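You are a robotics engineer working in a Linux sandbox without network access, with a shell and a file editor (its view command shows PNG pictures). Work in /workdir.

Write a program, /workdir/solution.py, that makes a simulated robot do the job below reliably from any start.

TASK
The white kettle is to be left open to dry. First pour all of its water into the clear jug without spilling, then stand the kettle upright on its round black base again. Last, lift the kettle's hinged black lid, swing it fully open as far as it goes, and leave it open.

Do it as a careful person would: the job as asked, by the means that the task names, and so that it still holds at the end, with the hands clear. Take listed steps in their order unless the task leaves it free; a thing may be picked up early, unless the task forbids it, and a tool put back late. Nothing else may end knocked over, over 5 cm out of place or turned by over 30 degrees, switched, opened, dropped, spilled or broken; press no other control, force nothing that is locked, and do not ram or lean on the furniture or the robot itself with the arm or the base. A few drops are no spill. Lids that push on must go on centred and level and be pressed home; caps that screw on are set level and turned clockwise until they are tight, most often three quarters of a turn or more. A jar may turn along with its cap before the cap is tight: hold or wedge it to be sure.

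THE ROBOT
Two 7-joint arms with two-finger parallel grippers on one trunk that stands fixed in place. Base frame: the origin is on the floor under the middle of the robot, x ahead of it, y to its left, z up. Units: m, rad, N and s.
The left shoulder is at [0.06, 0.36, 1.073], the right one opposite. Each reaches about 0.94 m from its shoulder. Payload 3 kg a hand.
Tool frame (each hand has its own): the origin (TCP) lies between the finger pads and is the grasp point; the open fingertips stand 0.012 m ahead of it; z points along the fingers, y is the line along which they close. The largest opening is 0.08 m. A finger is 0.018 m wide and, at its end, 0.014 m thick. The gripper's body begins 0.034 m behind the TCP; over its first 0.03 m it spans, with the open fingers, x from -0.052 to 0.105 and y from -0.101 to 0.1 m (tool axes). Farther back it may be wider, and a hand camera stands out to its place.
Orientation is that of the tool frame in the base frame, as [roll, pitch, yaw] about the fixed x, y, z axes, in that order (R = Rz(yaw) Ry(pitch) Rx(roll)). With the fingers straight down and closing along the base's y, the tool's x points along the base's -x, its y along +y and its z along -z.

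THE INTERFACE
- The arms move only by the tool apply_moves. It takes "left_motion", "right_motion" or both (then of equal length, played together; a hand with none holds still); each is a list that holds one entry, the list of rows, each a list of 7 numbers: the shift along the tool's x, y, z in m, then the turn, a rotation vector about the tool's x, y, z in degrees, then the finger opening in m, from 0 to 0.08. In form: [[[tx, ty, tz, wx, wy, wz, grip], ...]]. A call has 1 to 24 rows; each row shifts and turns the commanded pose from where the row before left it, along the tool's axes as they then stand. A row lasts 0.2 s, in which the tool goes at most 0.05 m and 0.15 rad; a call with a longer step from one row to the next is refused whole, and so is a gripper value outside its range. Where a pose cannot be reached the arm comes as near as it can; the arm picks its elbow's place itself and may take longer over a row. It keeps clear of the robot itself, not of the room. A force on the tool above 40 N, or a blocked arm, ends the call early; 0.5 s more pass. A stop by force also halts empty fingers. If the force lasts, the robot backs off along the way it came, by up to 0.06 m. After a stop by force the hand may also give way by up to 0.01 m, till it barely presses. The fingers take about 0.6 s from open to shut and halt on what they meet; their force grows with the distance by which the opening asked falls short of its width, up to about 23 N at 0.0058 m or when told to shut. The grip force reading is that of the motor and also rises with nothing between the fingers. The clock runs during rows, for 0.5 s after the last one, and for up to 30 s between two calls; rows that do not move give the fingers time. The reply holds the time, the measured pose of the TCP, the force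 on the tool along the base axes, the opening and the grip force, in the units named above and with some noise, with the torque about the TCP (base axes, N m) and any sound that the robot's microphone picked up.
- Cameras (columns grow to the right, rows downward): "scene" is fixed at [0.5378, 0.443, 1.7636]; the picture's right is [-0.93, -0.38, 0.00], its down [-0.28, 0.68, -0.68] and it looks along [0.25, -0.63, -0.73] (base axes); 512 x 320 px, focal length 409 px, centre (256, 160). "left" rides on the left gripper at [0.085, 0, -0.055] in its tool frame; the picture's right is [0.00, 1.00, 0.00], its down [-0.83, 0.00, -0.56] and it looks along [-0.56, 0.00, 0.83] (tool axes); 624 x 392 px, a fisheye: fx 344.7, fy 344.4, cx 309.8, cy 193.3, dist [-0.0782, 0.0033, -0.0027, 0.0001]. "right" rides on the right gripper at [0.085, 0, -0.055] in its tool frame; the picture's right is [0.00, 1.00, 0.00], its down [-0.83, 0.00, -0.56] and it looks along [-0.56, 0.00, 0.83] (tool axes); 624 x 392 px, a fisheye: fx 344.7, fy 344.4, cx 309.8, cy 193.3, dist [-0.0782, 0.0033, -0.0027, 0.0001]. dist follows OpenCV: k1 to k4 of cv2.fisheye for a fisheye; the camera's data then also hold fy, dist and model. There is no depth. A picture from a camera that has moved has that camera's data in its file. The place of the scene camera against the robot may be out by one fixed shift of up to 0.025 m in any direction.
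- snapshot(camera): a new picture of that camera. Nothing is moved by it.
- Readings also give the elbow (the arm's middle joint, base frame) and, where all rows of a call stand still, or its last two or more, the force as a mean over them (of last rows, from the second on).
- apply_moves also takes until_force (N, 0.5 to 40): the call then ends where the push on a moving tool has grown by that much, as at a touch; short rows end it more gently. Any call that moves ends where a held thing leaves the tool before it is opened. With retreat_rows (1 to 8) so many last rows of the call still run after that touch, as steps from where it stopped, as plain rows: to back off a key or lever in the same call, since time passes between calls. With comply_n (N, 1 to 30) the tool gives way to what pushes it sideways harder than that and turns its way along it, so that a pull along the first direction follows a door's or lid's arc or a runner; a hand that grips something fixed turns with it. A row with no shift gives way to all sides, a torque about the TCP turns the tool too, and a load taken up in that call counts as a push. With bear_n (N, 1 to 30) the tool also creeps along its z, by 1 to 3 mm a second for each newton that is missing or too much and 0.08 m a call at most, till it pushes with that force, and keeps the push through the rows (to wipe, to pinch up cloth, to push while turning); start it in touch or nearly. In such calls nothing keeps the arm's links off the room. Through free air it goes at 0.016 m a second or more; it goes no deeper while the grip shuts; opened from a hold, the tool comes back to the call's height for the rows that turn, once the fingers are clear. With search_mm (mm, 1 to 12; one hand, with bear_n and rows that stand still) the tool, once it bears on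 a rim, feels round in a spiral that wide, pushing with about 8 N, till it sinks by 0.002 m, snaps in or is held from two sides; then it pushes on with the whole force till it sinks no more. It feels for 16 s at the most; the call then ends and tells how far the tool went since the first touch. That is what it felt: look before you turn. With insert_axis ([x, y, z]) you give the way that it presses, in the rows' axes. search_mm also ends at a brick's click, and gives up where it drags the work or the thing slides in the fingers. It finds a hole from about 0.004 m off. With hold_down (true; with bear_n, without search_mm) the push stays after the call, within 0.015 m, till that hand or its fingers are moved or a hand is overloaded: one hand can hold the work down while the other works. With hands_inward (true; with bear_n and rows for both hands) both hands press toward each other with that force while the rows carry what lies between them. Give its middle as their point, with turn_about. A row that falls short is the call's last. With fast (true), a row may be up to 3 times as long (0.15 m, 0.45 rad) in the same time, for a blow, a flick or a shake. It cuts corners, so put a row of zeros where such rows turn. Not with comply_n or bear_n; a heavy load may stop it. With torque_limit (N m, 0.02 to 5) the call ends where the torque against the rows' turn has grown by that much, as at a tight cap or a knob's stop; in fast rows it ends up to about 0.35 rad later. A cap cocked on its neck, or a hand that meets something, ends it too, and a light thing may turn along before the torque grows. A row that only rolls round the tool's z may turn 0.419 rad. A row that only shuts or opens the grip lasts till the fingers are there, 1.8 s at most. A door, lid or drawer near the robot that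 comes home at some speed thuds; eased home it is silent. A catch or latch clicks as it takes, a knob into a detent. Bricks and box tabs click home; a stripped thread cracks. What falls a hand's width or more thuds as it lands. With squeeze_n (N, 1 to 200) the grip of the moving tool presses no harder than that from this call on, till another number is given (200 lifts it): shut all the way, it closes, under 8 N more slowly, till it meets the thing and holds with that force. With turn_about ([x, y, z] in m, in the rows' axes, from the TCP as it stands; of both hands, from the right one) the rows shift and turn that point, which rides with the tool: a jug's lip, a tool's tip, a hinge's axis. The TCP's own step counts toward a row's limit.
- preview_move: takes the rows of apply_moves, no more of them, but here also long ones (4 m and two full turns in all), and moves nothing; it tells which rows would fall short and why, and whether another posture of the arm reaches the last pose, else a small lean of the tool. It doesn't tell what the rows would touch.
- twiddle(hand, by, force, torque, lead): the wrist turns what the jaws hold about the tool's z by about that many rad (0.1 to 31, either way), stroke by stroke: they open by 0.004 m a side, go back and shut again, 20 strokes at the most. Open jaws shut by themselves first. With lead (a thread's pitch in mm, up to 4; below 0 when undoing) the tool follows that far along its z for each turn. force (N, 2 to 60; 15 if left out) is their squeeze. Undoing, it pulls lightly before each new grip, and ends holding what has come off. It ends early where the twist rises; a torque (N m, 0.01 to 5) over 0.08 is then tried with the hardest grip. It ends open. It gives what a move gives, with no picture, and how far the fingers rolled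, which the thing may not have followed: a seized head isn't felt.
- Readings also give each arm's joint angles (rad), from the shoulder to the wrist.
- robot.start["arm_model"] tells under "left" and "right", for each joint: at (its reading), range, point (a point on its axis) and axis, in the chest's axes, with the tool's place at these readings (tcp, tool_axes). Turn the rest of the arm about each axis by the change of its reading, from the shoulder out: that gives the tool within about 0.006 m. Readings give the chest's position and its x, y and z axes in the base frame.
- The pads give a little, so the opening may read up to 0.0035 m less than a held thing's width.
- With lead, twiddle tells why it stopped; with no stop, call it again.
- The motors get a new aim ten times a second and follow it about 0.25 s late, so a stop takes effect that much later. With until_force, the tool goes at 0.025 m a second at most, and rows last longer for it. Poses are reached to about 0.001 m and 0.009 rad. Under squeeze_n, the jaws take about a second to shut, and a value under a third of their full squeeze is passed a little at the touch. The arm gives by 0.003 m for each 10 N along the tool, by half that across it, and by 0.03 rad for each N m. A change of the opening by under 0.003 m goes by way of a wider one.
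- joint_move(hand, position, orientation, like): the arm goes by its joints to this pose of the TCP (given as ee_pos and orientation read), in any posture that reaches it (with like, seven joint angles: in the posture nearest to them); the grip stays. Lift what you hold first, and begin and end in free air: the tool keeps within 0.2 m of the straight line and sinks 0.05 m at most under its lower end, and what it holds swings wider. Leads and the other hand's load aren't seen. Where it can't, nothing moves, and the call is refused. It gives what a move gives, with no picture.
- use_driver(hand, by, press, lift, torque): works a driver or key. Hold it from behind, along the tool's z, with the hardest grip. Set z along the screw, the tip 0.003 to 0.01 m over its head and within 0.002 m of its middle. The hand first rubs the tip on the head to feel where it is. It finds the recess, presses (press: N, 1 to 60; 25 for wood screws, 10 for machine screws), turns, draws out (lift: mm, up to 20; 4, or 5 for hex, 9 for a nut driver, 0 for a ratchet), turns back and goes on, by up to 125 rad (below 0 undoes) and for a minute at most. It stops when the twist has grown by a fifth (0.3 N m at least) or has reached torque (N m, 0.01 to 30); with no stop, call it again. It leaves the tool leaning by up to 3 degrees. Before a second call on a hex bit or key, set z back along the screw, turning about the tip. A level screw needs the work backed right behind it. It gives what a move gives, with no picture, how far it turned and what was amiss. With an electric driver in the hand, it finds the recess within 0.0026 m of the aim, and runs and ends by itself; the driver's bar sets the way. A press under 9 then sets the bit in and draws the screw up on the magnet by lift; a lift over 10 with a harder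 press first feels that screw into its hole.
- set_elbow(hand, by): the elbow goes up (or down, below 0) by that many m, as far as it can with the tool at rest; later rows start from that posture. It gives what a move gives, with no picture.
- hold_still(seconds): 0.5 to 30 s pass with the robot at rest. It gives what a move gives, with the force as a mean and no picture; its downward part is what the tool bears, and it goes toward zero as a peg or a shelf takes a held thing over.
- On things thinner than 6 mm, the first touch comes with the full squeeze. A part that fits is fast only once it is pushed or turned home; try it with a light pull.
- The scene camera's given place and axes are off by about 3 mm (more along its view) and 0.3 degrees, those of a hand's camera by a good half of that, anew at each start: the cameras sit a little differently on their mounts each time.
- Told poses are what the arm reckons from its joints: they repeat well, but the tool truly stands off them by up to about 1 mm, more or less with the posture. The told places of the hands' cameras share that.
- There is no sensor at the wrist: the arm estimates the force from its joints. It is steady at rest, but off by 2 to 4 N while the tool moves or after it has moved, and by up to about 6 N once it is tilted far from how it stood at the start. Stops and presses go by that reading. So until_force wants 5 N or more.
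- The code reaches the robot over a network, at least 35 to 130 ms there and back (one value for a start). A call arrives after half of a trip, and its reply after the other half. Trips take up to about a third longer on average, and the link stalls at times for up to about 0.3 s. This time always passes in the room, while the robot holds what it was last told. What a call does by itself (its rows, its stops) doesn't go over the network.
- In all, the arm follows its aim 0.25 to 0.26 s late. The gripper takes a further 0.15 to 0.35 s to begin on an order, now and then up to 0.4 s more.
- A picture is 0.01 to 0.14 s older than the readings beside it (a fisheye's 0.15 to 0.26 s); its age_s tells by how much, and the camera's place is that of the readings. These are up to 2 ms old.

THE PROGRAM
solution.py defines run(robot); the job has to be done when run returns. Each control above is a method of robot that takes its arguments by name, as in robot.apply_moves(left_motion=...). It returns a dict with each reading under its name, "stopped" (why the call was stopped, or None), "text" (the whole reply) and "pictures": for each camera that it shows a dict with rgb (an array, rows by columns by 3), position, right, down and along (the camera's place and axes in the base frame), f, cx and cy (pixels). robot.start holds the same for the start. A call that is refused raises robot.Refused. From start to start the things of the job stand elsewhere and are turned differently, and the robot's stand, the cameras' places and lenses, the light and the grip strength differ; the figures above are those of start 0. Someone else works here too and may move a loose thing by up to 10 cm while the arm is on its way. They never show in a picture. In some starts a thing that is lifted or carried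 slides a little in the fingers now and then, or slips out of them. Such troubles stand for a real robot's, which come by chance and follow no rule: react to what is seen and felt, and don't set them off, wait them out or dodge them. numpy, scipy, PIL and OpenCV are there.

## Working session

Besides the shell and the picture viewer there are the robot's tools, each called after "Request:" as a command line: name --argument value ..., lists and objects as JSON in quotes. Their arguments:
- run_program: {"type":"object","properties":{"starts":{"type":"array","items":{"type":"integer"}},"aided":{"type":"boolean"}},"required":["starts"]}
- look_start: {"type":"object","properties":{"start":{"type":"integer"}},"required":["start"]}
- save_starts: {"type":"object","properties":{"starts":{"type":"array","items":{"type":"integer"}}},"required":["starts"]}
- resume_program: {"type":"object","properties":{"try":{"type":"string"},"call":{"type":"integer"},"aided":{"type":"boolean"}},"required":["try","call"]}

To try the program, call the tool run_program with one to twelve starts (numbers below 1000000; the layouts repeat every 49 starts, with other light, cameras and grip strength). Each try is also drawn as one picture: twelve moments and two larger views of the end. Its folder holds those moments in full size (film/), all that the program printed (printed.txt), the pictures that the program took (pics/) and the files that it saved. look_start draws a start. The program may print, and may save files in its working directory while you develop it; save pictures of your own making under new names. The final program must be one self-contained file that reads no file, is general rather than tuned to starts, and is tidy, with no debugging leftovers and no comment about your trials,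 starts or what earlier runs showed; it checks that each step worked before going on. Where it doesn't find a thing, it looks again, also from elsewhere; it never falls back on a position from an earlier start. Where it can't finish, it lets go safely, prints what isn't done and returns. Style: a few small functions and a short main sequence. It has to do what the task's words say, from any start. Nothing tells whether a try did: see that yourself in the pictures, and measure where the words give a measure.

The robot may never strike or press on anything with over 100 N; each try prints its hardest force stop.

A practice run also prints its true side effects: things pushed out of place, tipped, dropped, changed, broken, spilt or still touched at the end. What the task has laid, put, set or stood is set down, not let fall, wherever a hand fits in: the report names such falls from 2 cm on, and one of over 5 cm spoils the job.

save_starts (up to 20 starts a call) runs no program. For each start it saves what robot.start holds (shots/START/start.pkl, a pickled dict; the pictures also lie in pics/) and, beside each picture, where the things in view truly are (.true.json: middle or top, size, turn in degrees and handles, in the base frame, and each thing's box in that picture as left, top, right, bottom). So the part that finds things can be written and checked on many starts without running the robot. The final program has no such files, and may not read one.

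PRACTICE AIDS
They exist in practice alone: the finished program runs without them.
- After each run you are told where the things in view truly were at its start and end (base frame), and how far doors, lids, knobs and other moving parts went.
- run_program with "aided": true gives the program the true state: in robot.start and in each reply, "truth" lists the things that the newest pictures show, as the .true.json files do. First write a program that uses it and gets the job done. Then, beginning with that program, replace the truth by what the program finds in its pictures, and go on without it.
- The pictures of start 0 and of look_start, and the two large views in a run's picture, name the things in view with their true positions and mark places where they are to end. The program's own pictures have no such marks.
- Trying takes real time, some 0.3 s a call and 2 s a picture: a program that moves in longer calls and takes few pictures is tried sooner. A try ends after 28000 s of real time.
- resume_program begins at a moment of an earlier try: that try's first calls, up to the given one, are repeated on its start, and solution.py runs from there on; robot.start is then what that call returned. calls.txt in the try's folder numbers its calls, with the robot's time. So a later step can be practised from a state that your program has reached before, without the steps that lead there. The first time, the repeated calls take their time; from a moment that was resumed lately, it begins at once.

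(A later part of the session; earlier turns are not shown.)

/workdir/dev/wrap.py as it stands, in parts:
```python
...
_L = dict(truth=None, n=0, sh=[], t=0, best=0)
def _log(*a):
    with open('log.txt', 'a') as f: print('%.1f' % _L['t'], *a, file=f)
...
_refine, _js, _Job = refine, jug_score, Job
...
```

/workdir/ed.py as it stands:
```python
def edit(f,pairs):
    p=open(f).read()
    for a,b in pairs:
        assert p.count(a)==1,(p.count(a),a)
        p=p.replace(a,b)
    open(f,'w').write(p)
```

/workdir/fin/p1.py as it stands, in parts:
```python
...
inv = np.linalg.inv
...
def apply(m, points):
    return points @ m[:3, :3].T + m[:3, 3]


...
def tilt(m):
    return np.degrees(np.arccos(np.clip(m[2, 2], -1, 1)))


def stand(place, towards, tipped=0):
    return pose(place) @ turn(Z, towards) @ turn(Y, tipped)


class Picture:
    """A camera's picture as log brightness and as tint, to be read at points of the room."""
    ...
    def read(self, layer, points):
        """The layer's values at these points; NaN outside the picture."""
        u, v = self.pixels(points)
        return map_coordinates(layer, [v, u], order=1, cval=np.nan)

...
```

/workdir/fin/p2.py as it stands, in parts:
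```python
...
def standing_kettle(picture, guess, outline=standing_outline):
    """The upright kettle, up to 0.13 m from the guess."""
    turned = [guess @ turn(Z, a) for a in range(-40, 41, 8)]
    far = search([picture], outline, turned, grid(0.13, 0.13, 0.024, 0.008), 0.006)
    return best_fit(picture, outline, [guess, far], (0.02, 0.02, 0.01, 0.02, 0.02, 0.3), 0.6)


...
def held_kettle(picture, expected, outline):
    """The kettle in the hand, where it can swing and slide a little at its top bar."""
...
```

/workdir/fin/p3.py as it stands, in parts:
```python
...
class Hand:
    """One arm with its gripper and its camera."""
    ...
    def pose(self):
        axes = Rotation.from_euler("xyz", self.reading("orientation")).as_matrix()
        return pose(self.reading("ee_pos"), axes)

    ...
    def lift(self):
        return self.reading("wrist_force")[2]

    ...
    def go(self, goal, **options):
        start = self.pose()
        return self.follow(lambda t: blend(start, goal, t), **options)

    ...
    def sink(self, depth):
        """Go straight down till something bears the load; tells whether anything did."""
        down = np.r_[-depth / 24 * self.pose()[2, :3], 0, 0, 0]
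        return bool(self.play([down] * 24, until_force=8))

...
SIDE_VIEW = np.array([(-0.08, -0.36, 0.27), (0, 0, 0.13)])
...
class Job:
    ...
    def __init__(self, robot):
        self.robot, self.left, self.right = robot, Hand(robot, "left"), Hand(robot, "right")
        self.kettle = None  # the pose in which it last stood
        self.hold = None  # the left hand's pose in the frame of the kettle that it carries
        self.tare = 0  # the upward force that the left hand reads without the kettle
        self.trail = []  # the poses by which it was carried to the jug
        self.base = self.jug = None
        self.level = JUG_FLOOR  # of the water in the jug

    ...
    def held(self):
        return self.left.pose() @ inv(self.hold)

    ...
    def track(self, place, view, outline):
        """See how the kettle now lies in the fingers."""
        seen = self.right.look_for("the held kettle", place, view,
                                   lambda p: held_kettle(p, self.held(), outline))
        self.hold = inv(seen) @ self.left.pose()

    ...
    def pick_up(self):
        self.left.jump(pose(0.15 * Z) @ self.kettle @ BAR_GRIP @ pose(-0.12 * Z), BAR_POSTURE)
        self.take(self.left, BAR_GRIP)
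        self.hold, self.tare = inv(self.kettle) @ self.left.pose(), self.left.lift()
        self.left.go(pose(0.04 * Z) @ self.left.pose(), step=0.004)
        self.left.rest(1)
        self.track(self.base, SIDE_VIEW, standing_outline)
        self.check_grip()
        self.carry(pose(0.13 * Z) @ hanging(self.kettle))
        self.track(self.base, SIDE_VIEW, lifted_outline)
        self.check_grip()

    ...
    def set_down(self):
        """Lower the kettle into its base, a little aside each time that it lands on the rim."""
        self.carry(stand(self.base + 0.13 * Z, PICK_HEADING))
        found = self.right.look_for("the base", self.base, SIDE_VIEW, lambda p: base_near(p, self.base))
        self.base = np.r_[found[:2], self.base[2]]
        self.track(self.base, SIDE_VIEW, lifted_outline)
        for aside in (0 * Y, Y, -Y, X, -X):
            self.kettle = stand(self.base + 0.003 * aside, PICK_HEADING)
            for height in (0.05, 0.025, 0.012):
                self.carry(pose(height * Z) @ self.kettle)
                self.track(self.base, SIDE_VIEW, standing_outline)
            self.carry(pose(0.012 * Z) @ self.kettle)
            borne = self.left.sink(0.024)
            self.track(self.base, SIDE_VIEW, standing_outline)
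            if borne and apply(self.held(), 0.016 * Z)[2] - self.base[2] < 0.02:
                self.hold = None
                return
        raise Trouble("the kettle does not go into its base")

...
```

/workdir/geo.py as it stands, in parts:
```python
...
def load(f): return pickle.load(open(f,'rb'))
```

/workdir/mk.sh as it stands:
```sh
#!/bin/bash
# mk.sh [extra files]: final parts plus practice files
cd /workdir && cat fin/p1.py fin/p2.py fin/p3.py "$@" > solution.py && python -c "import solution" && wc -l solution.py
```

View /workdir/runs/019_start152/film.png

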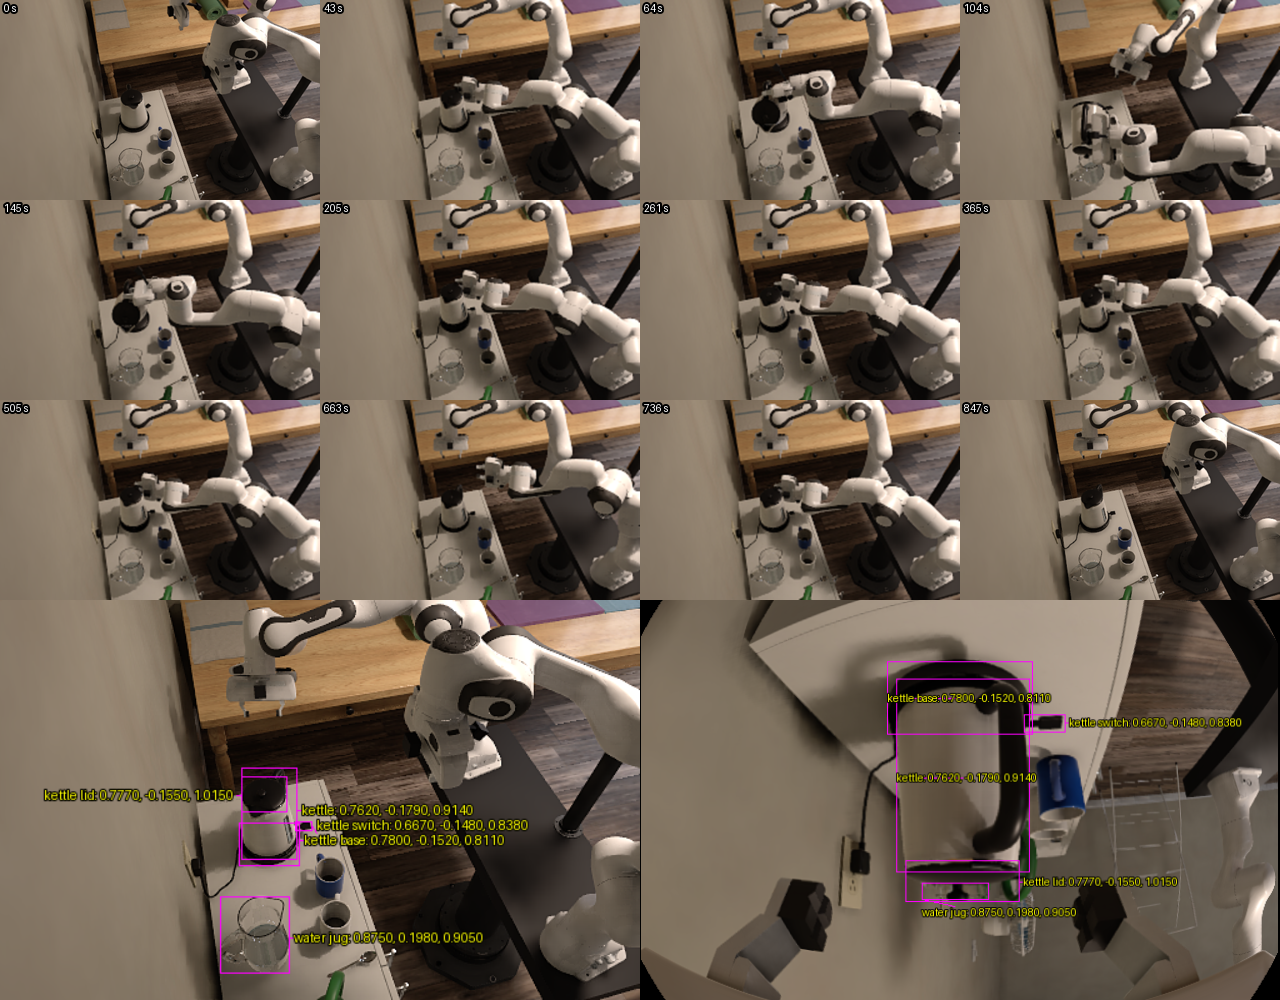

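```bash
cd /workdir && ls runs/019_start152 runs/019_start152/pics | head -150 && sed -n 60,135p runs/019_start152/calls.txt | cut -c1-220; cat dev/wrap.py
```

```text
runs/019_start152:
calls.txt
film
film.png
pics
printed.txt
solution.py

runs/019_start152/pics:
000_left.json
000_left.png
000_right.json
000_right.png
000_scene.json
000_scene.png
002_right.json
002_right.png
005_right.json
005_right.png
015_right.json
015_right.png
017_left.json
017_left.png
021_left.json
021_left.png
028_right.json
028_right.png
031_right.json
031_right.png
037_right.json
037_right.png
038_right.json
038_right.png
042_right.json
042_right.png
046_right.json
046_right.png
050_right.json
050_right.png
054_right.json
054_right.png
058_right.json
058_right.png
062_right.json
062_right.png
066_right.json
066_right.png
070_right.json
070_right.png
074_right.json
074_right.png
076_right.json
076_right.png
093_right.json
093_right.png
094_right.json
094_right.png
096_right.json
096_right.png
098_right.json
098_right.png
100_right.json
100_right.png
104_right.json
104_right.png
106_right.json
106_right.png
108_right.json
108_right.png
111_right.json
111_right.png
114_right.json
114_right.png
116_right.json
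116_right.png
119_right.json
119_right.png
121_right.json
121_right.png
124_right.json
124_right.png
127_right.json
127_right.png
129_right.json
129_right.png
131_right.json
131_right.png
134_right.json
134_right.png
137_right.json
137_right.png
139_right.json
139_right.png
141_right.json
141_right.png
144_right.json
144_right.png
145_right.json
145_right.png
148_right.json
148_right.png
149_right.json
149_right.png
151_right.json
151_right.png
153_right.json
153_right.png
155_right.json
155_right.png
159_right.json
159_right.png
161_right.json
161_right.png
163_right.json
163_right.png
165_right.json
165_right.png
168_right.json
168_right.png
171_right.json
171_right.png
173_right.json
173_right.png
175_right.json
175_right.png
178_right.json
178_right.png
180_right.json
180_right.png
183_right.json
183_right.png
185_right.json
185_right.png
188_right.json
188_right.png
190_right.json
190_right.png
192_right.json
192_right.png
195_right.json
195_right.png
198_right.json
198_right.png
206_right.json
206_right.png
207_right.json
207_right.png
211_left.json
211_left.png
216_right.json
60 130.9 s apply_moves
61 132.6 s apply_moves
62 134.4 s apply_moves
63 136.3 s apply_moves
64 138.1 s apply_moves
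65 139.9 s apply_moves
66 142.0 s apply_moves
67 145.2 s apply_moves
68 150.3 s apply_moves
69 154.7 s apply_moves
70 154.7 s snapshot
71 154.8 s snapshot
72 158.1 s apply_moves
73 158.1 s snapshot
74 160.4 s apply_moves
75 160.4 s snapshot
76 162.4 s apply_moves
77 162.4 s snapshot
78 164.2 s apply_moves
79 167.2 s apply_moves
80 167.2 s snapshot
81 169.8 s apply_moves
82 169.9 s snapshot
83 172.1 s apply_moves
84 172.1 s snapshot
85 174.2 s apply_moves
86 174.2 s snapshot
87 176.0 s apply_moves
88 178.9 s apply_moves
89 179.0 s snapshot
90 181.6 s apply_moves
91 181.7 s snapshot
92 183.9 s apply_moves
93 183.9 s snapshot
94 186.0 s apply_moves
95 186.0 s snapshot
96 187.8 s apply_moves
97 191.0 s apply_moves
98 191.0 s snapshot
99 193.6 s apply_moves
100 193.6 s snapshot
101 195.8 s apply_moves
102 195.8 s snapshot
103 197.8 s apply_moves
104 197.9 s snapshot
105 199.7 s apply_moves
106 202.7 s apply_moves
107 202.7 s snapshot
108 205.3 s apply_moves
109 205.4 s snapshot
110 207.6 s apply_moves
111 207.6 s snapshot
112 209.7 s apply_moves
113 209.7 s snapshot
114 211.5 s apply_moves
115 214.8 s apply_moves
116 214.8 s snapshot
117 215.5 s snapshot
118 219.6 s apply_moves
119 219.6 s snapshot
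120 219.7 s snapshot
121 222.8 s apply_moves
122 222.8 s snapshot
123 225.0 s apply_moves
124 225.1 s snapshot
125 227.0 s apply_moves
126 227.1 s snapshot
127 228.9 s apply_moves
128 231.8 s apply_moves
129 231.8 s snapshot
130 234.5 s apply_moves
131 234.5 s snapshot
132 236.7 s apply_moves
133 236.8 s snapshot
134 238.8 s apply_moves
135 238.8 s snapshot


# ---------------------------------------------------------------- practice logging (not in the final file)
import pickle as _pk, sys as _sys, time as _time
_run = run
_L = dict(truth=None, n=0, sh=[], t=0, best=0)
def _log(*a):
    with open('log.txt', 'a') as f: print('%.1f' % _L['t'], *a, file=f)
def _ktrue():
    T = {t['name']: t for t in _L['truth'] or []}
    if 'kettle' not in T or 'kettle lid' not in T: return None
    k = T['kettle']; l = T['kettle lid']
    M = np.array([[-0.0315,0,0.114],[-0.125,0,0.129],[-0.062,0,0.215],[-0.062,-0.1,0.215]]); W = np.array([k['centre'],k['handles'][0],l['pivot'],np.array(l['pivot'])+0.1*np.array(l['axis'])])
    R = Rotation.align_vectors(W-W.mean(0), M-M.mean(0))[0].as_matrix(); return pose(W.mean(0)-R@M.mean(0), R)
def _jtrue():
    for j in _L['truth'] or []:
        if j['name'] == 'water jug':
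            a = np.radians(j['yaw']); return np.array([j['centre'][0]-0.0245*np.cos(a), j['centre'][1]-0.0245*np.sin(a), 0.8])
class _Proxy:
    def __init__(s, r): s.r = r; s.start = r.start; s.Refused = r.Refused
    def __getattr__(s, name):
        def f(**kw):
            r = getattr(s.r, name)(**kw); _L['n'] += 1; _L['t'] = r.get('time', _L['t'])
            if name == 'snapshot': _L['truth'] = r.get('truth')
            else:
                h = 'left' if ('left_motion' in kw or kw.get('hand') == 'left' or name == 'hold_still') else 'right'
                _log('  #%d' % _L['n'], name, h, r[h+'_ee_pos'], 'F', r[h+'_wrist_force'], 'w', r[h+'_gripper_width'], r[h+'_finger_force'], 'q', np.round(r[h+'_joint angles'], 1).tolist(), 'STOP ' + r['stopped'] if r['stopped'] else '')
            return r
        return f
def _spy(name):
    g = globals()[name]
    def f(*a, **k):
        _L['sh'] = []; r = g(*a, **k); s = ''
        if isinstance(r, np.ndarray) and r.shape == (4, 4):
            s = 'K %s head %.1f tilt %.1f' % (np.round(r[:3, 3], 4), heading(r), tilt(r)); K = _ktrue()
            if K is not None and name != 'kettle_anywhere': s += ' ERR %s lip %s' % (np.round(twist(inv(K) @ r) * ([1e3]*3+[57.3]*3), 1).tolist(), np.round(1e3*(apply(r, LIP)-apply(K, LIP)), 1).tolist())
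            if name == 'held_kettle': s += ' hold ' + str(np.round(twist(inv(pose(TOP_BAR)) @ BAR_GRIP @ inv(_L['job'].left.pose()) @ r @ pose(TOP_BAR)) * ([1e3]*3+[57.3]*3), 1).tolist())
        elif r is not None:
            s = str(np.round(r, 4)); J = _jtrue()
            if name == 'jug_near' and J is not None: s += ' ERR ' + str(np.round(1e3*(r-J), 1).tolist())
        _log('#%d' % _L['n'], name, s or 'NONE', 'share %.2f' % max(_L['sh'], default=0) if name != 'jug_near' else 'share %.2f' % _L['best'])
        return r
    globals()[name] = f
_refine, _js, _Job = refine, jug_score, Job
def refine(*a, **k):
    r = _refine(*a, **k); _L['sh'].append(r[1]); return r
def jug_score(*a):
    r = _js(*a); _L['best'] = r.max(); return r
def Job(robot):
    _L['job'] = _Job(robot); return _L['job']
for _n in 'kettle_anywhere standing_kettle kettle_still_there held_kettle base_near lid_angle jug_near water_level'.split(): _spy(_n)
def run(robot):
    _run(_Proxy(robot))
```

```bash
cd /workdir && cp solution.py final_v1.py && cat > dev/stop1.py <<'EOF'


_sd = _Job.set_down
def _set_down(self):
    _log('base', self.base)
    try:
        _sd(self)
    except Trouble as t:
        _log('TROUBLE', t, 'base', self.base)
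        raise SystemExit
_Job.set_down = _set_down
EOF
./mk.sh dev/wrap.py dev/stop1.py
```

```text
817 solution.py
```

Request:
run_program --starts '[152]' --aided true

```text
start 152: the program ran to its end; ended at 211 s after 98 calls; force stops 0; side effects: none; picture: runs/020_start152/film.png
truly, at the start (base frame, m): kettle middle [0.78, -0.183, 0.914], turned -90.0 degrees; water jug middle [0.875, 0.198, 0.905], turned 20.0 degrees; kettle lid middle [0.781, -0.155, 1.015], turned to -0.0 degrees (shut 0.0, open 82.0)
truly, at the end (base frame, m): kettle middle [0.764, -0.178, 0.914], turned -123.0 degrees; water jug middle [0.875, 0.198, 0.905], turned 21.0 degrees; kettle lid middle [0.753, -0.197, 1.072], turned to 82.0 degrees (shut 0.0, open 82.0); kettle switch middle [0.67, -0.146, 0.838], turned to 0.0 degrees (shut 0.0, open 14.0); kettle base middle [0.78, -0.152, 0.811], turned -90.0 degrees; mug middle [0.65, 0.03, 0.847], turned -80.0 degrees
truly, parts that move: kettle lid turns from 0 (shut) to 82 (open) degrees: -0 at the start, -0 to 82 on the way, 82 at the end; kettle switch turns from 0 (shut) to 14 (open) degrees: 0 at the start, 0 to 0 on the way, 0 at the end
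The water is in the jug, and the kettle stands open on its base.
```

```bash
cd /workdir && ls runs/020_start152 && grep -v '^\S*   #' runs/020_start152/log.txt | cut -c1-250
```

```text
calls.txt
film
film.png
log.txt
pics
printed.txt
solution.py
0.0 #0 kettle_anywhere K [ 0.785 -0.155  0.79 ] head 90.0 tilt 0.0 share 0.00
4.6 #2 standing_kettle K [ 0.7828 -0.1531  0.8017] head 90.1 tilt 0.6 ERR [-1.5, -2.8, 1.6, -0.6, 0.2, 0.1] lip [0.6, -0.8, 1.3] share 0.92
9.6 #4 kettle_still_there K [ 0.7831 -0.1528  0.8013] head 89.6 tilt 0.5 ERR [-1.2, -3.1, 1.2, -0.5, 0.1, -0.3] lip [1.7, -0.7, 0.9] share 0.76
26.9 #11 standing_kettle K [ 0.7844 -0.1509  0.7992] head 57.2 tilt 0.4 ERR [1.7, -1.7, -1.0, -0.5, 0.2, -0.2] lip [1.3, 1.9, -1.2] share 0.86
31.6 #13 jug_near [0.8534 0.1881 0.7992] ERR [1.5, -1.5, -0.8] share 0.68
38.3 #16 kettle_still_there K [ 0.7831 -0.157   0.802 ] head 57.3 tilt 0.4 ERR [-4.2, -3.9, 1.9, -0.5, 0.1, -0.1] lip [-0.1, -4.7, 1.8] share 0.96
49.2 #21 held_kettle K [ 0.778  -0.1666  0.8323] head 56.9 tilt 4.8 ERR [2.0, -4.1, 2.1, -0.7, -0.4, -0.7] lip [2.6, -0.5, 2.4] hold [-0.1, -1.4, -0.1, -0.4, 4.2, -0.1] share 0.83
52.9 #23 held_kettle K [ 0.7513 -0.201   0.91  ] head 56.8 tilt 17.6 ERR [5.6, -3.8, 1.4, -0.4, -0.6, -1.4] lip [5.6, 1.2, 0.9] hold [2.3, -0.7, -0.6, -0.3, 4.2, -0.4] share 0.88
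67.2 #27 jug_near [0.8584 0.1961 0.7992] ERR [6.5, 6.5, -0.8] share 0.71
67.2 #28 held_kettle K [ 0.7932 -0.04    1.074 ] head 75.6 tilt 42.3 ERR [-1.3, 1.0, -0.5, 0.6, -0.2, -0.9] lip [2.0, -2.2, 1.0] hold [-2.8, -1.1, -0.9, 0.2, 1.9, -0.5] share 0.77
73.0 #31 held_kettle K [ 0.8023 -0.0297  1.0176] head 76.0 tilt 58.5 ERR [-2.1, -0.3, -0.4, 0.4, -0.0, -0.3] lip [1.6, -1.8, 1.7] hold [-3.0, -1.9, -1.0, 0.6, 0.4, 0.3] share 0.87
73.0 #31 water_level 0.016 share 0.00
73.0 #31 jug_near [0.8584 0.1951 0.7992] ERR [6.5, 5.5, -0.8] share 0.53
77.4 #34 held_kettle K [ 0.7998 -0.0357  1.0475] head 76.2 tilt 69.5 ERR [-1.1, -0.5, 0.5, 0.1, -0.5, -0.3] lip [1.3, -0.2, 3.1] hold [-3.2, -1.7, -0.8, 0.7, -0.4, 0.7] share 0.75
77.4 #34 water_level 0.016 share 0.00
77.4 #34 jug_near [0.8594 0.1971 0.7992] ERR [7.5, 7.5, -0.8] share 0.64
83.3 #37 held_kettle K [ 0.8019 -0.0257  1.0568] head 75.6 tilt 72.8 ERR [-0.9, -1.4, 0.2, 0.1, -0.5, -0.5] lip [2.5, -0.6, 2.7] hold [-3.9, -1.9, -0.9, 1.1, -4.6, 0.8] share 0.74
83.3 #37 water_level 0.016 share 0.00
83.3 #37 jug_near [0.8594 0.1981 0.7992] ERR [7.5, 8.5, -0.8] share 0.60
90.6 #40 held_kettle K [ 0.8027 -0.0223  1.0759] head 75.9 tilt 79.7 ERR [-1.2, -1.0, -0.1, 0.2, -0.2, -0.4] lip [2.3, -0.7, 2.0] hold [-4.6, -2.4, -1.3, 1.4, -8.7, 1.1] share 0.78
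90.6 #40 water_level 0.019 share 0.00
90.6 #40 jug_near [0.8604 0.1961 0.7992] ERR [8.5, 6.5, -0.8] share 0.56
97.8 #43 held_kettle K [ 0.8016 -0.0193  1.1045] head 75.4 tilt 89.1 ERR [-1.3, -1.2, 0.2, 0.2, -0.1, -0.3] lip [2.4, -0.4, 1.6] hold [-4.8, -2.6, -1.4, 2.0, -10.6, 1.4] share 0.79
97.8 #43 water_level 0.033 share 0.00
97.8 #43 jug_near [0.8574 0.1971 0.7992] ERR [5.3, 7.9, -0.8] share 0.56
104.3 #46 held_kettle K [ 0.8058 -0.0122  1.1349] head 75.7 tilt 98.0 ERR [-0.9, -1.0, -0.2, 0.3, -0.3, -0.2] lip [2.3, -0.0, 1.9] hold [-4.9, -2.7, -1.5, 2.0, -10.6, 1.8] share 0.77
104.3 #46 water_level 0.044 share 0.00
104.3 #46 jug_near [0.8594 0.1971 0.7992] ERR [7.3, 7.9, -0.8] share 0.54
109.8 #49 held_kettle K [0.8084 0.0017 1.1553] head 75.6 tilt 104.7 ERR [-1.3, -0.3, -0.6, 0.5, -0.1, 0.2] lip [1.9, -0.4, 1.9] hold [-4.6, -3.2, -2.1, 2.3, -10.8, 2.1] share 0.76
109.8 #49 water_level 0.043 share 0.00
109.8 #49 jug_near [0.8594 0.1961 0.7992] ERR [7.3, 6.9, -0.8] share 0.48
115.6 #52 held_kettle K [0.8135 0.0192 1.1784] head 76.1 tilt 111.8 ERR [-0.6, -1.4, -0.1, -0.3, -0.4, 0.5] lip [0.0, 1.2, 1.7] hold [-5.1, -2.5, -2.3, 2.1, -11.1, 2.6] share 0.92
115.6 #52 water_level 0.043 share 0.00
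115.6 #52 jug_near [0.8594 0.1951 0.7992] ERR [7.3, 5.9, -0.8] share 0.48
120.8 #55 held_kettle K [0.8127 0.0184 1.179 ] head 76.0 tilt 111.9 ERR [-0.7, -1.2, -1.0, -0.3, -0.3, 0.5] lip [-0.6, 0.4, 1.9] hold [-5.0, -1.9, -2.1, 2.0, -11.2, 3.1] share 0.91
120.8 #55 water_level 0.043 share 0.00
120.8 #55 jug_near [0.8594 0.1961 0.7992] ERR [7.3, 6.9, -0.8] share 0.49
148.8 base [ 0.78444138 -0.1508723   0.79916494]
153.2 #70 base_near [ 0.7833 -0.1522  0.8006] share 0.95
153.2 #71 held_kettle K [ 0.7639 -0.1789  0.9158] head 55.7 tilt 11.4 ERR [4.8, -3.0, 3.2, -0.3, -1.1, -0.9] lip [3.6, -0.2, 4.2] hold [-0.4, -1.1, -0.6, 2.4, 0.3, 2.1] share 0.88
156.6 #73 held_kettle K [ 0.781  -0.1568  0.8488] head 57.2 tilt 1.2 ERR [0.9, -3.2, 1.8, -0.5, -0.0, -0.1] lip [1.6, -0.1, 1.8] hold [-1.0, -2.5, 1.0, 2.1, 1.2, 2.4] share 0.70
159.3 #75 held_kettle K [ 0.7824 -0.152   0.8253] head 57.3 tilt 0.2 ERR [-1.2, -2.9, 1.9, -0.4, 0.5, -0.1] lip [1.7, -0.5, 1.2] hold [-1.3, -2.5, 1.2, 2.3, 1.7, 2.6] share 0.76
161.4 #77 held_kettle K [ 0.7834 -0.1531  0.8111] head 57.0 tilt 0.5 ERR [-0.4, -3.8, 2.2, -0.6, 0.6, -0.3] lip [2.8, 0.3, 1.4] hold [-0.1, -2.3, 1.8, 1.9, 2.1, 2.8] share 0.71
166.8 #80 held_kettle K [ 0.784  -0.1524  0.8024] head 57.0 tilt 0.4 ERR [-1.1, -3.5, 1.8, -0.4, 0.9, -0.2] lip [3.0, 0.6, 0.6] hold [0.3, -2.2, 1.5, 2.0, 2.2, 2.7] share 0.68
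179.2 #85 standing_kettle K [ 0.7838 -0.1514  0.801 ] head 57.4 tilt 0.2 ERR [2.0, -2.1, 1.4, -0.1, -0.2, -0.1] lip [2.3, 0.1, 1.6] share 0.86
179.2 #86 base_near [ 0.7829 -0.1527  0.8011] share 1.00
184.9 #88 standing_kettle K [ 0.7824 -0.1524  0.8024] head 57.9 tilt 0.6 ERR [0.3, -1.5, 2.7, -0.5, -0.3, 0.3] lip [-1.1, -0.4, 3.1] share 0.95
184.9 #88 lid_angle 0.0 share 0.00
188.8 #90 kettle_still_there K [ 0.7842 -0.1514  0.8006] head 57.7 tilt 0.6 ERR [2.2, -2.5, 0.9, -0.5, -0.3, 0.1] lip [1.0, 0.5, 1.3] share 0.77
211.0 #98 standing_kettle K [ 0.7816 -0.1528  0.8037] head 57.5 tilt 0.7 ERR [-0.4, -1.1, 4.1, -0.6, -0.5, -0.0] lip [-2.0, -1.2, 4.7] share 0.97
211.0 #98 lid_angle 82.0 share 0.00
```

```bash
cd /workdir && cat > seat_stats.py <<'EOF'
import glob, re, numpy as np
def vec(s): return np.array([float(x) for x in re.findall(r'-?\d+\.?\d*(?:e-?\d+)?', s)])
rows=[]
for f in sorted(glob.glob('runs/01[6-9]_*/log.txt')+glob.glob('runs/02*_*/log.txt')+glob.glob('runs/01[3-5]_*/log.txt')):
    L=open(f).read().splitlines()
    st=[i for i,l in enumerate(L) if 'standing_kettle K' in l]
    stops=[i for i,l in enumerate(L) if 'STOP' in l and ' left ' in l]
    if len(st)<2 or not stops: continue
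    i=stops[0]
    z0=vec(L[st[1]].split('K')[1].split(']')[0])[2]
    b=[l for l in L[:i] if 'base_near [' in l]
    if not b: continue
    bz=vec(b[-1].split('base_near')[1].split(']')[0])[2]
    h=[l for l in L[i:] if 'held_kettle K' in l][0]
    K=vec(h.split(' K ')[1].split(']')[0]); tl=float(h.split('tilt')[1].split()[0])
    hand=vec(L[i].split('left')[1].split(']')[0])
    # hand at the grip
    g=[l for l in L[:i] if ' left [' in l and float(l.split(' w ')[1].split()[0])<0.044]
    hand0=vec(g[0].split('left')[1].split(']')[0])
    after=[l for l in L[i:] if 'standing_kettle K' in l]; ab=[l for l in L[i:] if 'base_near [' in l]
    A=vec(after[0].split(' K ')[1].split(']')[0]); AB=vec(ab[0].split('base_near')[1].split(']')[0])
    tilts=[float(l.split('tilt')[1].split()[0]) for l in after]
    print(f[5:18], 'held-first %.1f  held-base %.1f  hand %.1f  tilt %.1f | after: off %.1f dz %.1f tilts'%(1e3*(K[2]-z0),1e3*(K[2]-bz),1e3*(hand[2]-hand0[2]),tl,1e3*np.linalg.norm((A-AB)[:2]),1e3*(A-AB)[2]), tilts, h.split('hold')[1][:40])
EOF
python seat_stats.py; cat runs/019_start152/pics/104_right.json | head -50
```

```text
013_start17/l held-first 2.1  held-base 2.8  hand -0.2  tilt 0.2 | after: off 2.1 dz 0.0 tilts [0.5, 0.4]  [1.1, -1.8, -1.6, 0.4, 2.4, 3.7] share 
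014_start18/l held-first 2.3  held-base 2.7  hand 0.4  tilt 0.2 | after: off 2.6 dz -0.3 tilts [0.4, 0.8]  [2.7, -1.2, -0.9, 0.2, 2.2, 0.6] share 
014_start19/l held-first 2.6  held-base 2.9  hand -0.2  tilt 0.0 | after: off 2.5 dz -0.4 tilts [0.2, 0.5]  [-0.9, 0.7, 0.1, -4.1, 2.4, 3.8] share 
014_start20/l held-first 1.0  held-base 2.4  hand 0.3  tilt 0.6 | after: off 2.0 dz 0.0 tilts [0.4, 0.5]  [1.9, -6.1, -0.5, 0.6, 2.6, 4.2] share 
014_start21/l held-first 2.5  held-base 2.5  hand 0.4  tilt 0.5 | after: off 1.8 dz 0.1 tilts [0.3, 0.3]  [-1.6, -1.7, -1.5, 1.0, 3.1, 3.2] share
014_start22/l held-first 2.2  held-base 2.9  hand 0.2  tilt 0.3 | after: off 3.5 dz -0.3 tilts [0.4, 0.6]  [-3.4, -0.5, 1.9, 2.6, 2.6, 3.2] share 
014_start23/l held-first 2.0  held-base 2.7  hand 0.1  tilt 0.1 | after: off 1.8 dz -0.3 tilts [0.3, 0.6]  [0.8, -1.9, 0.7, 1.0, 2.3, 1.9] share 0
014_start25/l held-first 2.4  held-base 3.1  hand 0.2  tilt 0.2 | after: off 4.7 dz -0.1 tilts [0.3, 0.5]  [-1.8, -3.9, 0.5, 1.5, 2.3, 3.5] share 
014_start26/l held-first 3.1  held-base 3.8  hand -0.3  tilt 0.3 | after: off 3.5 dz -0.3 tilts [0.4, 0.5]  [2.9, -0.1, -0.6, -0.5, 2.4, -0.1] shar
014_start27/l held-first 2.3  held-base 2.6  hand -0.8  tilt 0.8 | after: off 1.9 dz -0.2 tilts [0.3, 0.5]  [-2.0, -5.2, 2.0, 2.6, 3.2, 2.4] share 
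014_start28/l held-first 2.9  held-base 1.6  hand 0.0  tilt 0.2 | after: off 1.7 dz -0.2 tilts [0.3, 0.6]  [0.0, -1.4, 2.6, 0.8, 2.6, -0.7] share 
014_start29/l held-first 1.6  held-base 2.1  hand -0.6  tilt 0.0 | after: off 2.3 dz 0.0 tilts [0.2, 0.4]  [1.2, -0.1, 0.7, 0.2, 2.8, 0.5] share 0
016_start24/l held-first 4.3  held-base 3.2  hand -264.7  tilt 2.4 | after: off 1.4 dz -1.1 tilts [0.2, 0.3, 0.3, 0.6]  [6.1, 9.5, 1.8, -6.6, 26.6, -20.6] shar
017_start24/l held-first 2.0  held-base 1.2  hand -1.2  tilt 0.4 | after: off 1.3 dz 0.0 tilts [0.2, 0.5, 0.7]  [1.3, -4.0, 3.4, -0.3, 2.0, 5.5] share 
017_start30/l held-first 2.6  held-base 3.8  hand -0.2  tilt 0.3 | after: off 5.1 dz 0.2 tilts [0.2, 0.4, 0.3]  [-0.4, -1.4, 2.5, 2.0, 2.8, 2.0] share 
017_start31/l held-first 3.3  held-base 2.9  hand -0.4  tilt 0.4 | after: off 3.3 dz 0.1 tilts [0.1, 0.4, 0.1]  [-0.5, -3.7, 2.5, -0.3, 2.2, 8.7] share
017_start32/l held-first 3.1  held-base 3.6  hand -0.5  tilt 0.4 | after: off 4.4 dz -0.2 tilts [0.4, 0.5, 0.6]  [-0.8, -1.6, 0.6, 2.9, 2.7, 2.4] share 
017_start33/l held-first 2.3  held-base 3.6  hand 0.1  tilt 0.2 | after: off 2.0 dz -0.2 tilts [0.6, 0.5, 0.5]  [-0.5, 0.1, 1.2, 0.7, 2.8, 1.4] share 0
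017_start34/l held-first 1.6  held-base 2.6  hand -0.1  tilt 0.3 | after: off 2.2 dz -0.3 tilts [0.3, 0.5, 0.4]  [-0.3, -0.2, 1.0, 1.4, 4.5, 2.9] share 
017_start35/l held-first 2.9  held-base 2.4  hand 0.6  tilt 0.1 | after: off 2.9 dz 0.0 tilts [0.2, 0.2, 0.3]  [-1.4, -1.5, 0.5, -0.8, 2.1, 5.6] share
017_start36/l held-first 2.8  held-base 3.3  hand -0.3  tilt 0.2 | after: off 3.5 dz -0.2 tilts [0.2, 0.2, 0.3]  [-0.0, -2.6, 2.3, -3.8, 2.0, 6.5] share
017_start37/l held-first 1.6  held-base 2.6  hand 0.5  tilt 0.1 | after: off 2.3 dz -0.1 tilts [0.3, 0.2, 0.1]  [-1.7, 0.4, 0.2, 0.4, 2.9, 0.4] share 0
017_start38/l held-first 1.8  held-base 1.6  hand -0.3  tilt 0.2 | after: off 2.8 dz -0.1 tilts [0.1, 0.3, 0.5]  [-0.4, -0.8, 0.8, 3.8, 2.4, 4.1] share 
017_start39/l held-first 2.1  held-base 2.3  hand 0.3  tilt 0.3 | after: off 1.9 dz 0.0 tilts [0.3, 0.6, 0.4]  [-1.3, -0.4, 0.7, 0.0, 2.3, 0.5] share 
017_start40/l held-first 2.2  held-base 2.4  hand 0.3  tilt 0.0 | after: off 1.5 dz 0.0 tilts [0.2, 0.3, 0.4]  [-1.6, -3.6, 1.9, 0.1, 3.0, 8.3] share 
018_start41/l held-first 0.3  held-base 1.1  hand 0.4  tilt 1.0 | after: off 1.2 dz -0.2 tilts [0.4, 0.5, 0.4, 0.3, 0.2, 0.3, 0.3, 0.3, 0.4]  [0.7, -0.2, 0.0, 0.0, 10.1, 2.5] share 
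018_start42/l held-first 0.6  held-base 0.9  hand -1.0  tilt 0.8 | after: off 3.4 dz 0.3 tilts [0.2, 0.4, 0.3, 0.2, 0.3, 0.4, 0.3, 0.2, 0.7]  [6.7, 1.2, -2.4, -2.2, 27.6, -6.3] shar
020_start152/ held-first 3.2  held-base 1.8  hand 0.1  tilt 0.4 | after: off 1.6 dz -0.1 tilts [0.2, 0.6, 0.7]  [0.3, -2.2, 1.5, 2.0, 2.2, 2.7] share 0
{"position": [0.7066, -0.5143, 1.0664], "right": [-0.9765, 0.2154, -0.0002], "down": [0.076, 0.3451, 0.9355], "along": [0.2016, 0.9135, -0.3534], "f": 344.7, "cx": 309.8, "cy": 193.3, "fy": 344.4, "dist": [-0.0782, 0.0033, -0.0027, 0.0001], "model": "fisheye", "age_s": 0.169}
```

```bash
cd /workdir && cat > marg.py <<'EOF'
import glob, re, sys, numpy as np
def vec(s): return np.array([float(x) for x in re.findall(r'-?\d+\.?\d*(?:e-?\d+)?', s)])
for pat in sys.argv[1:]:
  for f in sorted(glob.glob('runs/%s_*/log.txt'%pat)):
    L=open(f).read().splitlines()
    H=[vec(l.split('hold')[1].split(']')[0]) for l in L if 'held_kettle K' in l]
    J=[float(l.split('share')[1]) for l in L if 'jug_near' in l]
    JE=[vec(l.split('ERR')[1].split(']')[0])[:2] for l in L if 'jug_near' in l and 'ERR' in l]
    S=[vec(l.split(' K ')[1].split(']')[0]) for l in L if 'standing_kettle K' in l or 'kettle_still_there K' in l]
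    print(f[5:18],'off-middle',[h[1] for h in H[:3]],'jug',J[:2],'pour min',min(J[2:]),'err',np.round(JE[:2]).tolist(),'close-up shift',np.round([1e3*np.linalg.norm(S[i]-S[i+1]) for i in (0,2,len(S)-3)],1))
EOF
python marg.py 017 020
```

```text
017_start24/l off-middle [np.float64(-0.6), np.float64(-0.3), np.float64(-0.9)] jug [0.61, 0.75] pour min 0.55 err [[-3.0, -1.0], [5.0, 2.0]] close-up shift [1.  4.6 1.8]
017_start30/l off-middle [np.float64(-1.1), np.float64(-0.4), np.float64(-1.1)] jug [0.68, 0.6] pour min 0.48 err [[1.0, -1.0], [3.0, 1.0]] close-up shift [2.7 4.3 1.4]
017_start31/l off-middle [np.float64(-1.0), np.float64(-1.6), np.float64(-2.1)] jug [0.62, 0.67] pour min 0.43 err [[-1.0, -1.0], [2.0, 4.0]] close-up shift [0.4 3.  2.6]
017_start32/l off-middle [np.float64(-0.9), np.float64(-0.3), np.float64(-0.7)] jug [0.73, 0.75] pour min 0.52 err [[-2.0, -2.0], [-1.0, 0.0]] close-up shift [1.4 2.8 2.4]
017_start33/l off-middle [np.float64(-0.0), np.float64(1.5), np.float64(-0.5)] jug [0.71, 0.71] pour min 0.5 err [[1.0, -0.0], [-0.0, 3.0]] close-up shift [0.7 5.1 3.8]
017_start34/l off-middle [np.float64(-0.1), np.float64(0.8), np.float64(0.1)] jug [0.67, 0.57] pour min 0.49 err [[-2.0, -0.0], [1.0, 1.0]] close-up shift [1.  3.3 3.1]
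017_start35/l off-middle [np.float64(-0.2), np.float64(0.5), np.float64(0.3)] jug [0.7, 0.76] pour min 0.54 err [[-0.0, -2.0], [1.0, 3.0]] close-up shift [1.6 2.5 1.8]
017_start36/l off-middle [np.float64(0.2), np.float64(1.1), np.float64(-0.7)] jug [0.73, 0.68] pour min 0.48 err [[-1.0, -2.0], [3.0, 2.0]] close-up shift [1.1 3.9 2.7]
017_start37/l off-middle [np.float64(0.0), np.float64(1.0), np.float64(-0.1)] jug [0.66, 0.73] pour min 0.51 err [[1.0, 0.0], [-5.0, -3.0]] close-up shift [1.7 3.  3.4]
017_start38/l off-middle [np.float64(-0.8), np.float64(-0.2), np.float64(-0.9)] jug [0.74, 0.69] pour min 0.48 err [[-2.0, -2.0], [1.0, 2.0]] close-up shift [1.6 3.3 1.7]
017_start39/l off-middle [np.float64(-0.5), np.float64(0.9), np.float64(0.2)] jug [0.6, 0.75] pour min 0.53 err [[1.0, -0.0], [3.0, 3.0]] close-up shift [0.7 3.8 2.2]
017_start40/l off-middle [np.float64(-0.2), np.float64(1.2), np.float64(-2.3)] jug [0.6, 0.76] pour min 0.53 err [[-1.0, 1.0], [2.0, 1.0]] close-up shift [1.8 3.7 2.2]
020_start152/ off-middle [np.float64(-1.4), np.float64(-0.7), np.float64(-1.1)] jug [0.68, 0.71] pour min 0.48 err [[2.0, -2.0], [6.0, 6.0]] close-up shift [0.6 6.8 2.7]
```

```bash
cd /workdir && python - <<'EOF'
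from PIL import Image
a=Image.open('runs/019_start152/pics/093_right.png'); b=Image.open('runs/019_start152/pics/104_right.png')
W=Image.new('RGB',(1600,800))
W.paste(a.crop((200,0,420,220)).rotate(180).resize((800,800),Image.LANCZOS),(0,0)); W.paste(b.crop((200,0,420,220)).rotate(180).resize((800,800),Image.LANCZOS),(800,0)); W.save('tmp_base.png')
EOF
```

```text
(no output)
```

View /workdir/tmp_base.png

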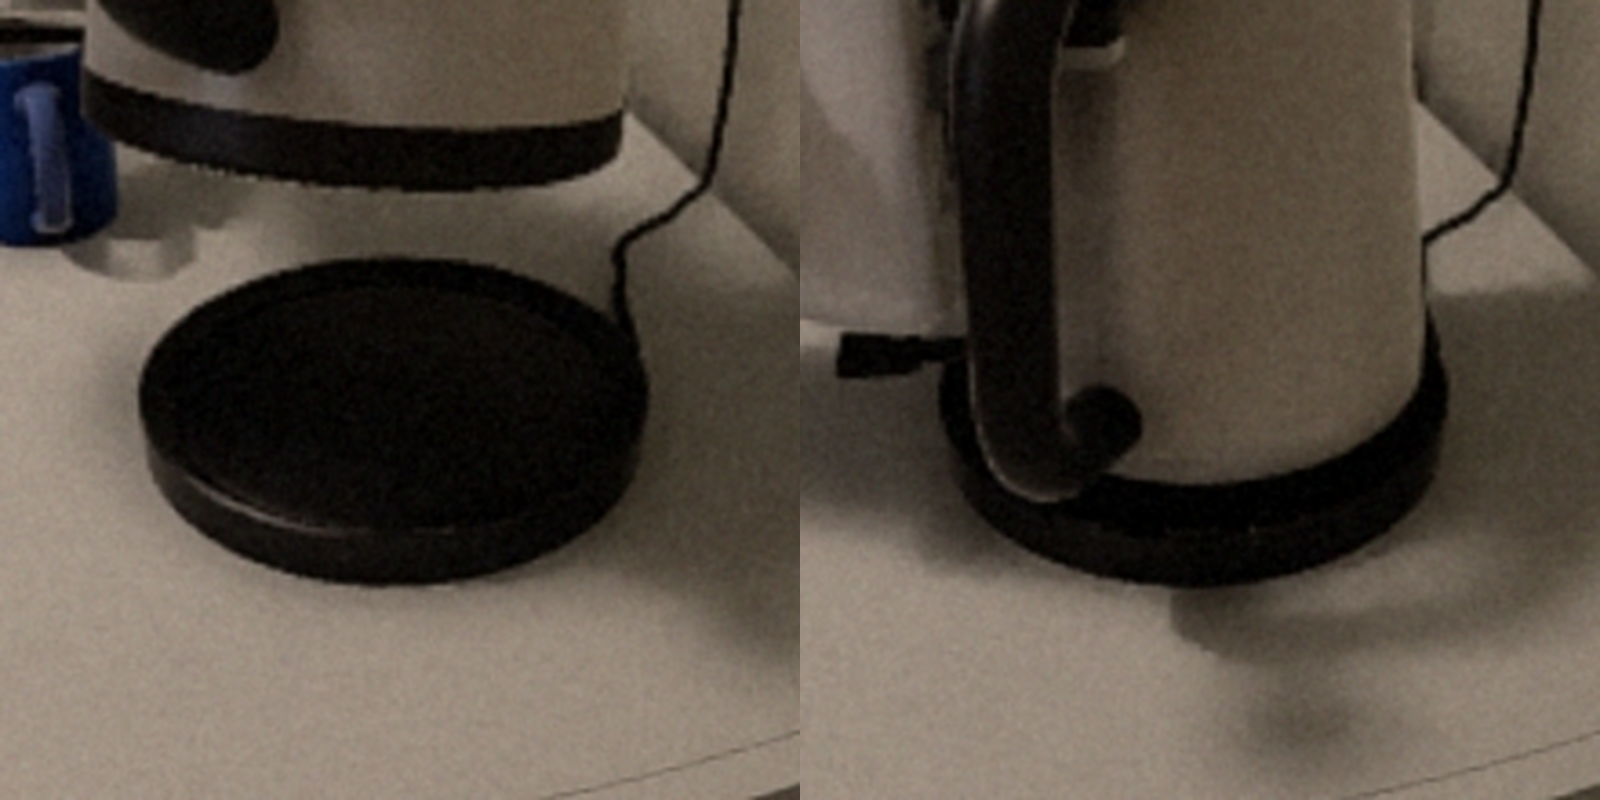

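Request:
save_starts --starts '[152]'

```text
shots/152: start.pkl, pics/000_scene.true.json, pics/000_right.true.json, pics/000_left.true.json
```

```bash
cd /workdir && cat > replay152.py <<'EOF'
import pickle, json, numpy as np, types
from PIL import Image
import final_v1 as S
st=pickle.load(open('shots/152/start.pkl','rb'))
h=S.Hand(types.SimpleNamespace(start=st),'right')
def pic(n):
    d=json.load(open(f'runs/019_start152/pics/{n}_right.json')); d={k:(np.array(v) if isinstance(v,list) else v) for k,v in d.items()}
    d['rgb']=np.array(Image.open(f'runs/019_start152/pics/{n}_right.png').convert('RGB')); return S.Picture(d,h.mount_error)
K=S.standing_kettle(pic('015'),S.stand((0.783,-0.152,0.801),57)); print('reference',K[:3,3])
for n in ('104','114','124','134','144'):
    H=S.held_kettle(pic(n),S.stand((0.783,-0.152,0.802),57),S.standing_outline)
    print(n,'seat reading %.4f (limit 0.0200) tilt %.1f'%(S.apply(H,0.016*S.Z)[2]-K[2,3],S.tilt(H)))
EOF
python replay152.py; cat ed.py; cat dev/fault1.py
```

```text
reference [ 0.78377724 -0.15352959  0.79785437]
104 seat reading 0.0209 (limit 0.0200) tilt 0.5
114 seat reading 0.0210 (limit 0.0200) tilt 0.4
124 seat reading 0.0206 (limit 0.0200) tilt 0.4
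134 seat reading 0.0205 (limit 0.0200) tilt 0.3
144 seat reading 0.0209 (limit 0.0200) tilt 0.3
def edit(f,pairs):
    p=open(f).read()
    for a,b in pairs:
        assert p.count(a)==1,(p.count(a),a)
        p=p.replace(a,b)
    open(f,'w').write(p)


# injected faults (practice only)
_n = {}
def _count(k): _n[k] = _n.get(k, 0) + 1; return _n[k]
_ka, _fj, _pu, _bn, _tip, _kg, _follow, _sk = kettle_anywhere, _Job.find_jug, _Job.pick_up, base_near, _Job.tip, knob_grip, Hand.follow, _Job.search_kettle
def kettle_anywhere(p):
    r = _ka(p); return pose((-0.1, -0.3, 0.05)) @ r if _count('ka') == 1 else r
def _find_jug(s):
    _fj(s)
    if _count('fj') == 2: s.jug = s.jug + (-0.06, 0.075, 0)
def _pick(s):
    if _count('pu') == 1: s.kettle = pose((-0.04, -0.04, 0)) @ s.kettle
    _pu(s)
def _tipf(s, a, t):
    if a == 91 and _count('tip') == 1: raise Trouble('injected in the pour')
    return _tip(s, a, t)
def base_near(p, g, *o):
    r = _bn(p, g, *o); return r + (0, -0.007, 0) if not o and _count('bn') == 2 else r
def _fol(s, path, *a, **k):
    if a == (0.008, 0.04) and _count('lid') == 1: return _follow(s, lambda t: path(0.55 * t), *a, **k)
    if a == (0.008, 0.04) and _n['lid'] == 2: return _follow(s, lambda t: path(0.7 * t), *a, **k)
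    return _follow(s, path, *a, **k)
_Job.find_jug, _Job.pick_up, _Job.tip, Hand.follow = _find_jug, _pick, _tipf, _fol
```

```bash
cd /workdir && python - <<'EOF'
from ed import edit
edit('fin/p3.py',[
("""        self.tare = 0  # the upward force that the left hand reads without the kettle
""","""        self.tare = 0  # the upward force that the left hand reads without the kettle
        self.grip_height = 0  # of the left hand on the seated kettle
"""),
("""        self.hold, self.tare = inv(self.kettle) @ self.left.pose(), self.left.lift()
        self.left.go(pose(0.04 * Z) @ self.left.pose(), step=0.004)
""","""        tool = self.left.pose()
        self.hold, self.tare, self.grip_height = inv(self.kettle) @ tool, self.left.lift(), tool[2, 3]
        self.left.go(pose(0.04 * Z) @ tool, step=0.004)
"""),
("self.base + 0.003 * aside","self.base + 0.005 * aside"),
("""            borne = self.left.sink(0.024)
            self.track(self.base, SIDE_VIEW, standing_outline)
            if borne and apply(self.held(), 0.016 * Z)[2] - self.base[2] < 0.02:
""","""            if self.left.sink(0.024) and self.left.pose()[2, 3] < self.grip_height + 0.003:
"""),
])
EOF
cat > dev/fault2.py <<'EOF'


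_n = {}
def _count(k): _n[k] = _n.get(k, 0) + 1; return _n[k]
_bn = base_near
def base_near(p, g, *o):
    r = _bn(p, g, *o)
    s = int(abs(_L['job'].left.home[0, 3]) * 1e4) % 3
    off = [(0, -0.010, 0), (0.010, 0, 0), (0, 0.010, 0)][s]
    if not o and _count('bn') == 1:
        _log('INJECT', off, 'grip height', _L['job'].grip_height); return r + off
    return r
EOF
./mk.sh dev/wrap.py dev/fault2.py
```

```text
818 solution.py
```

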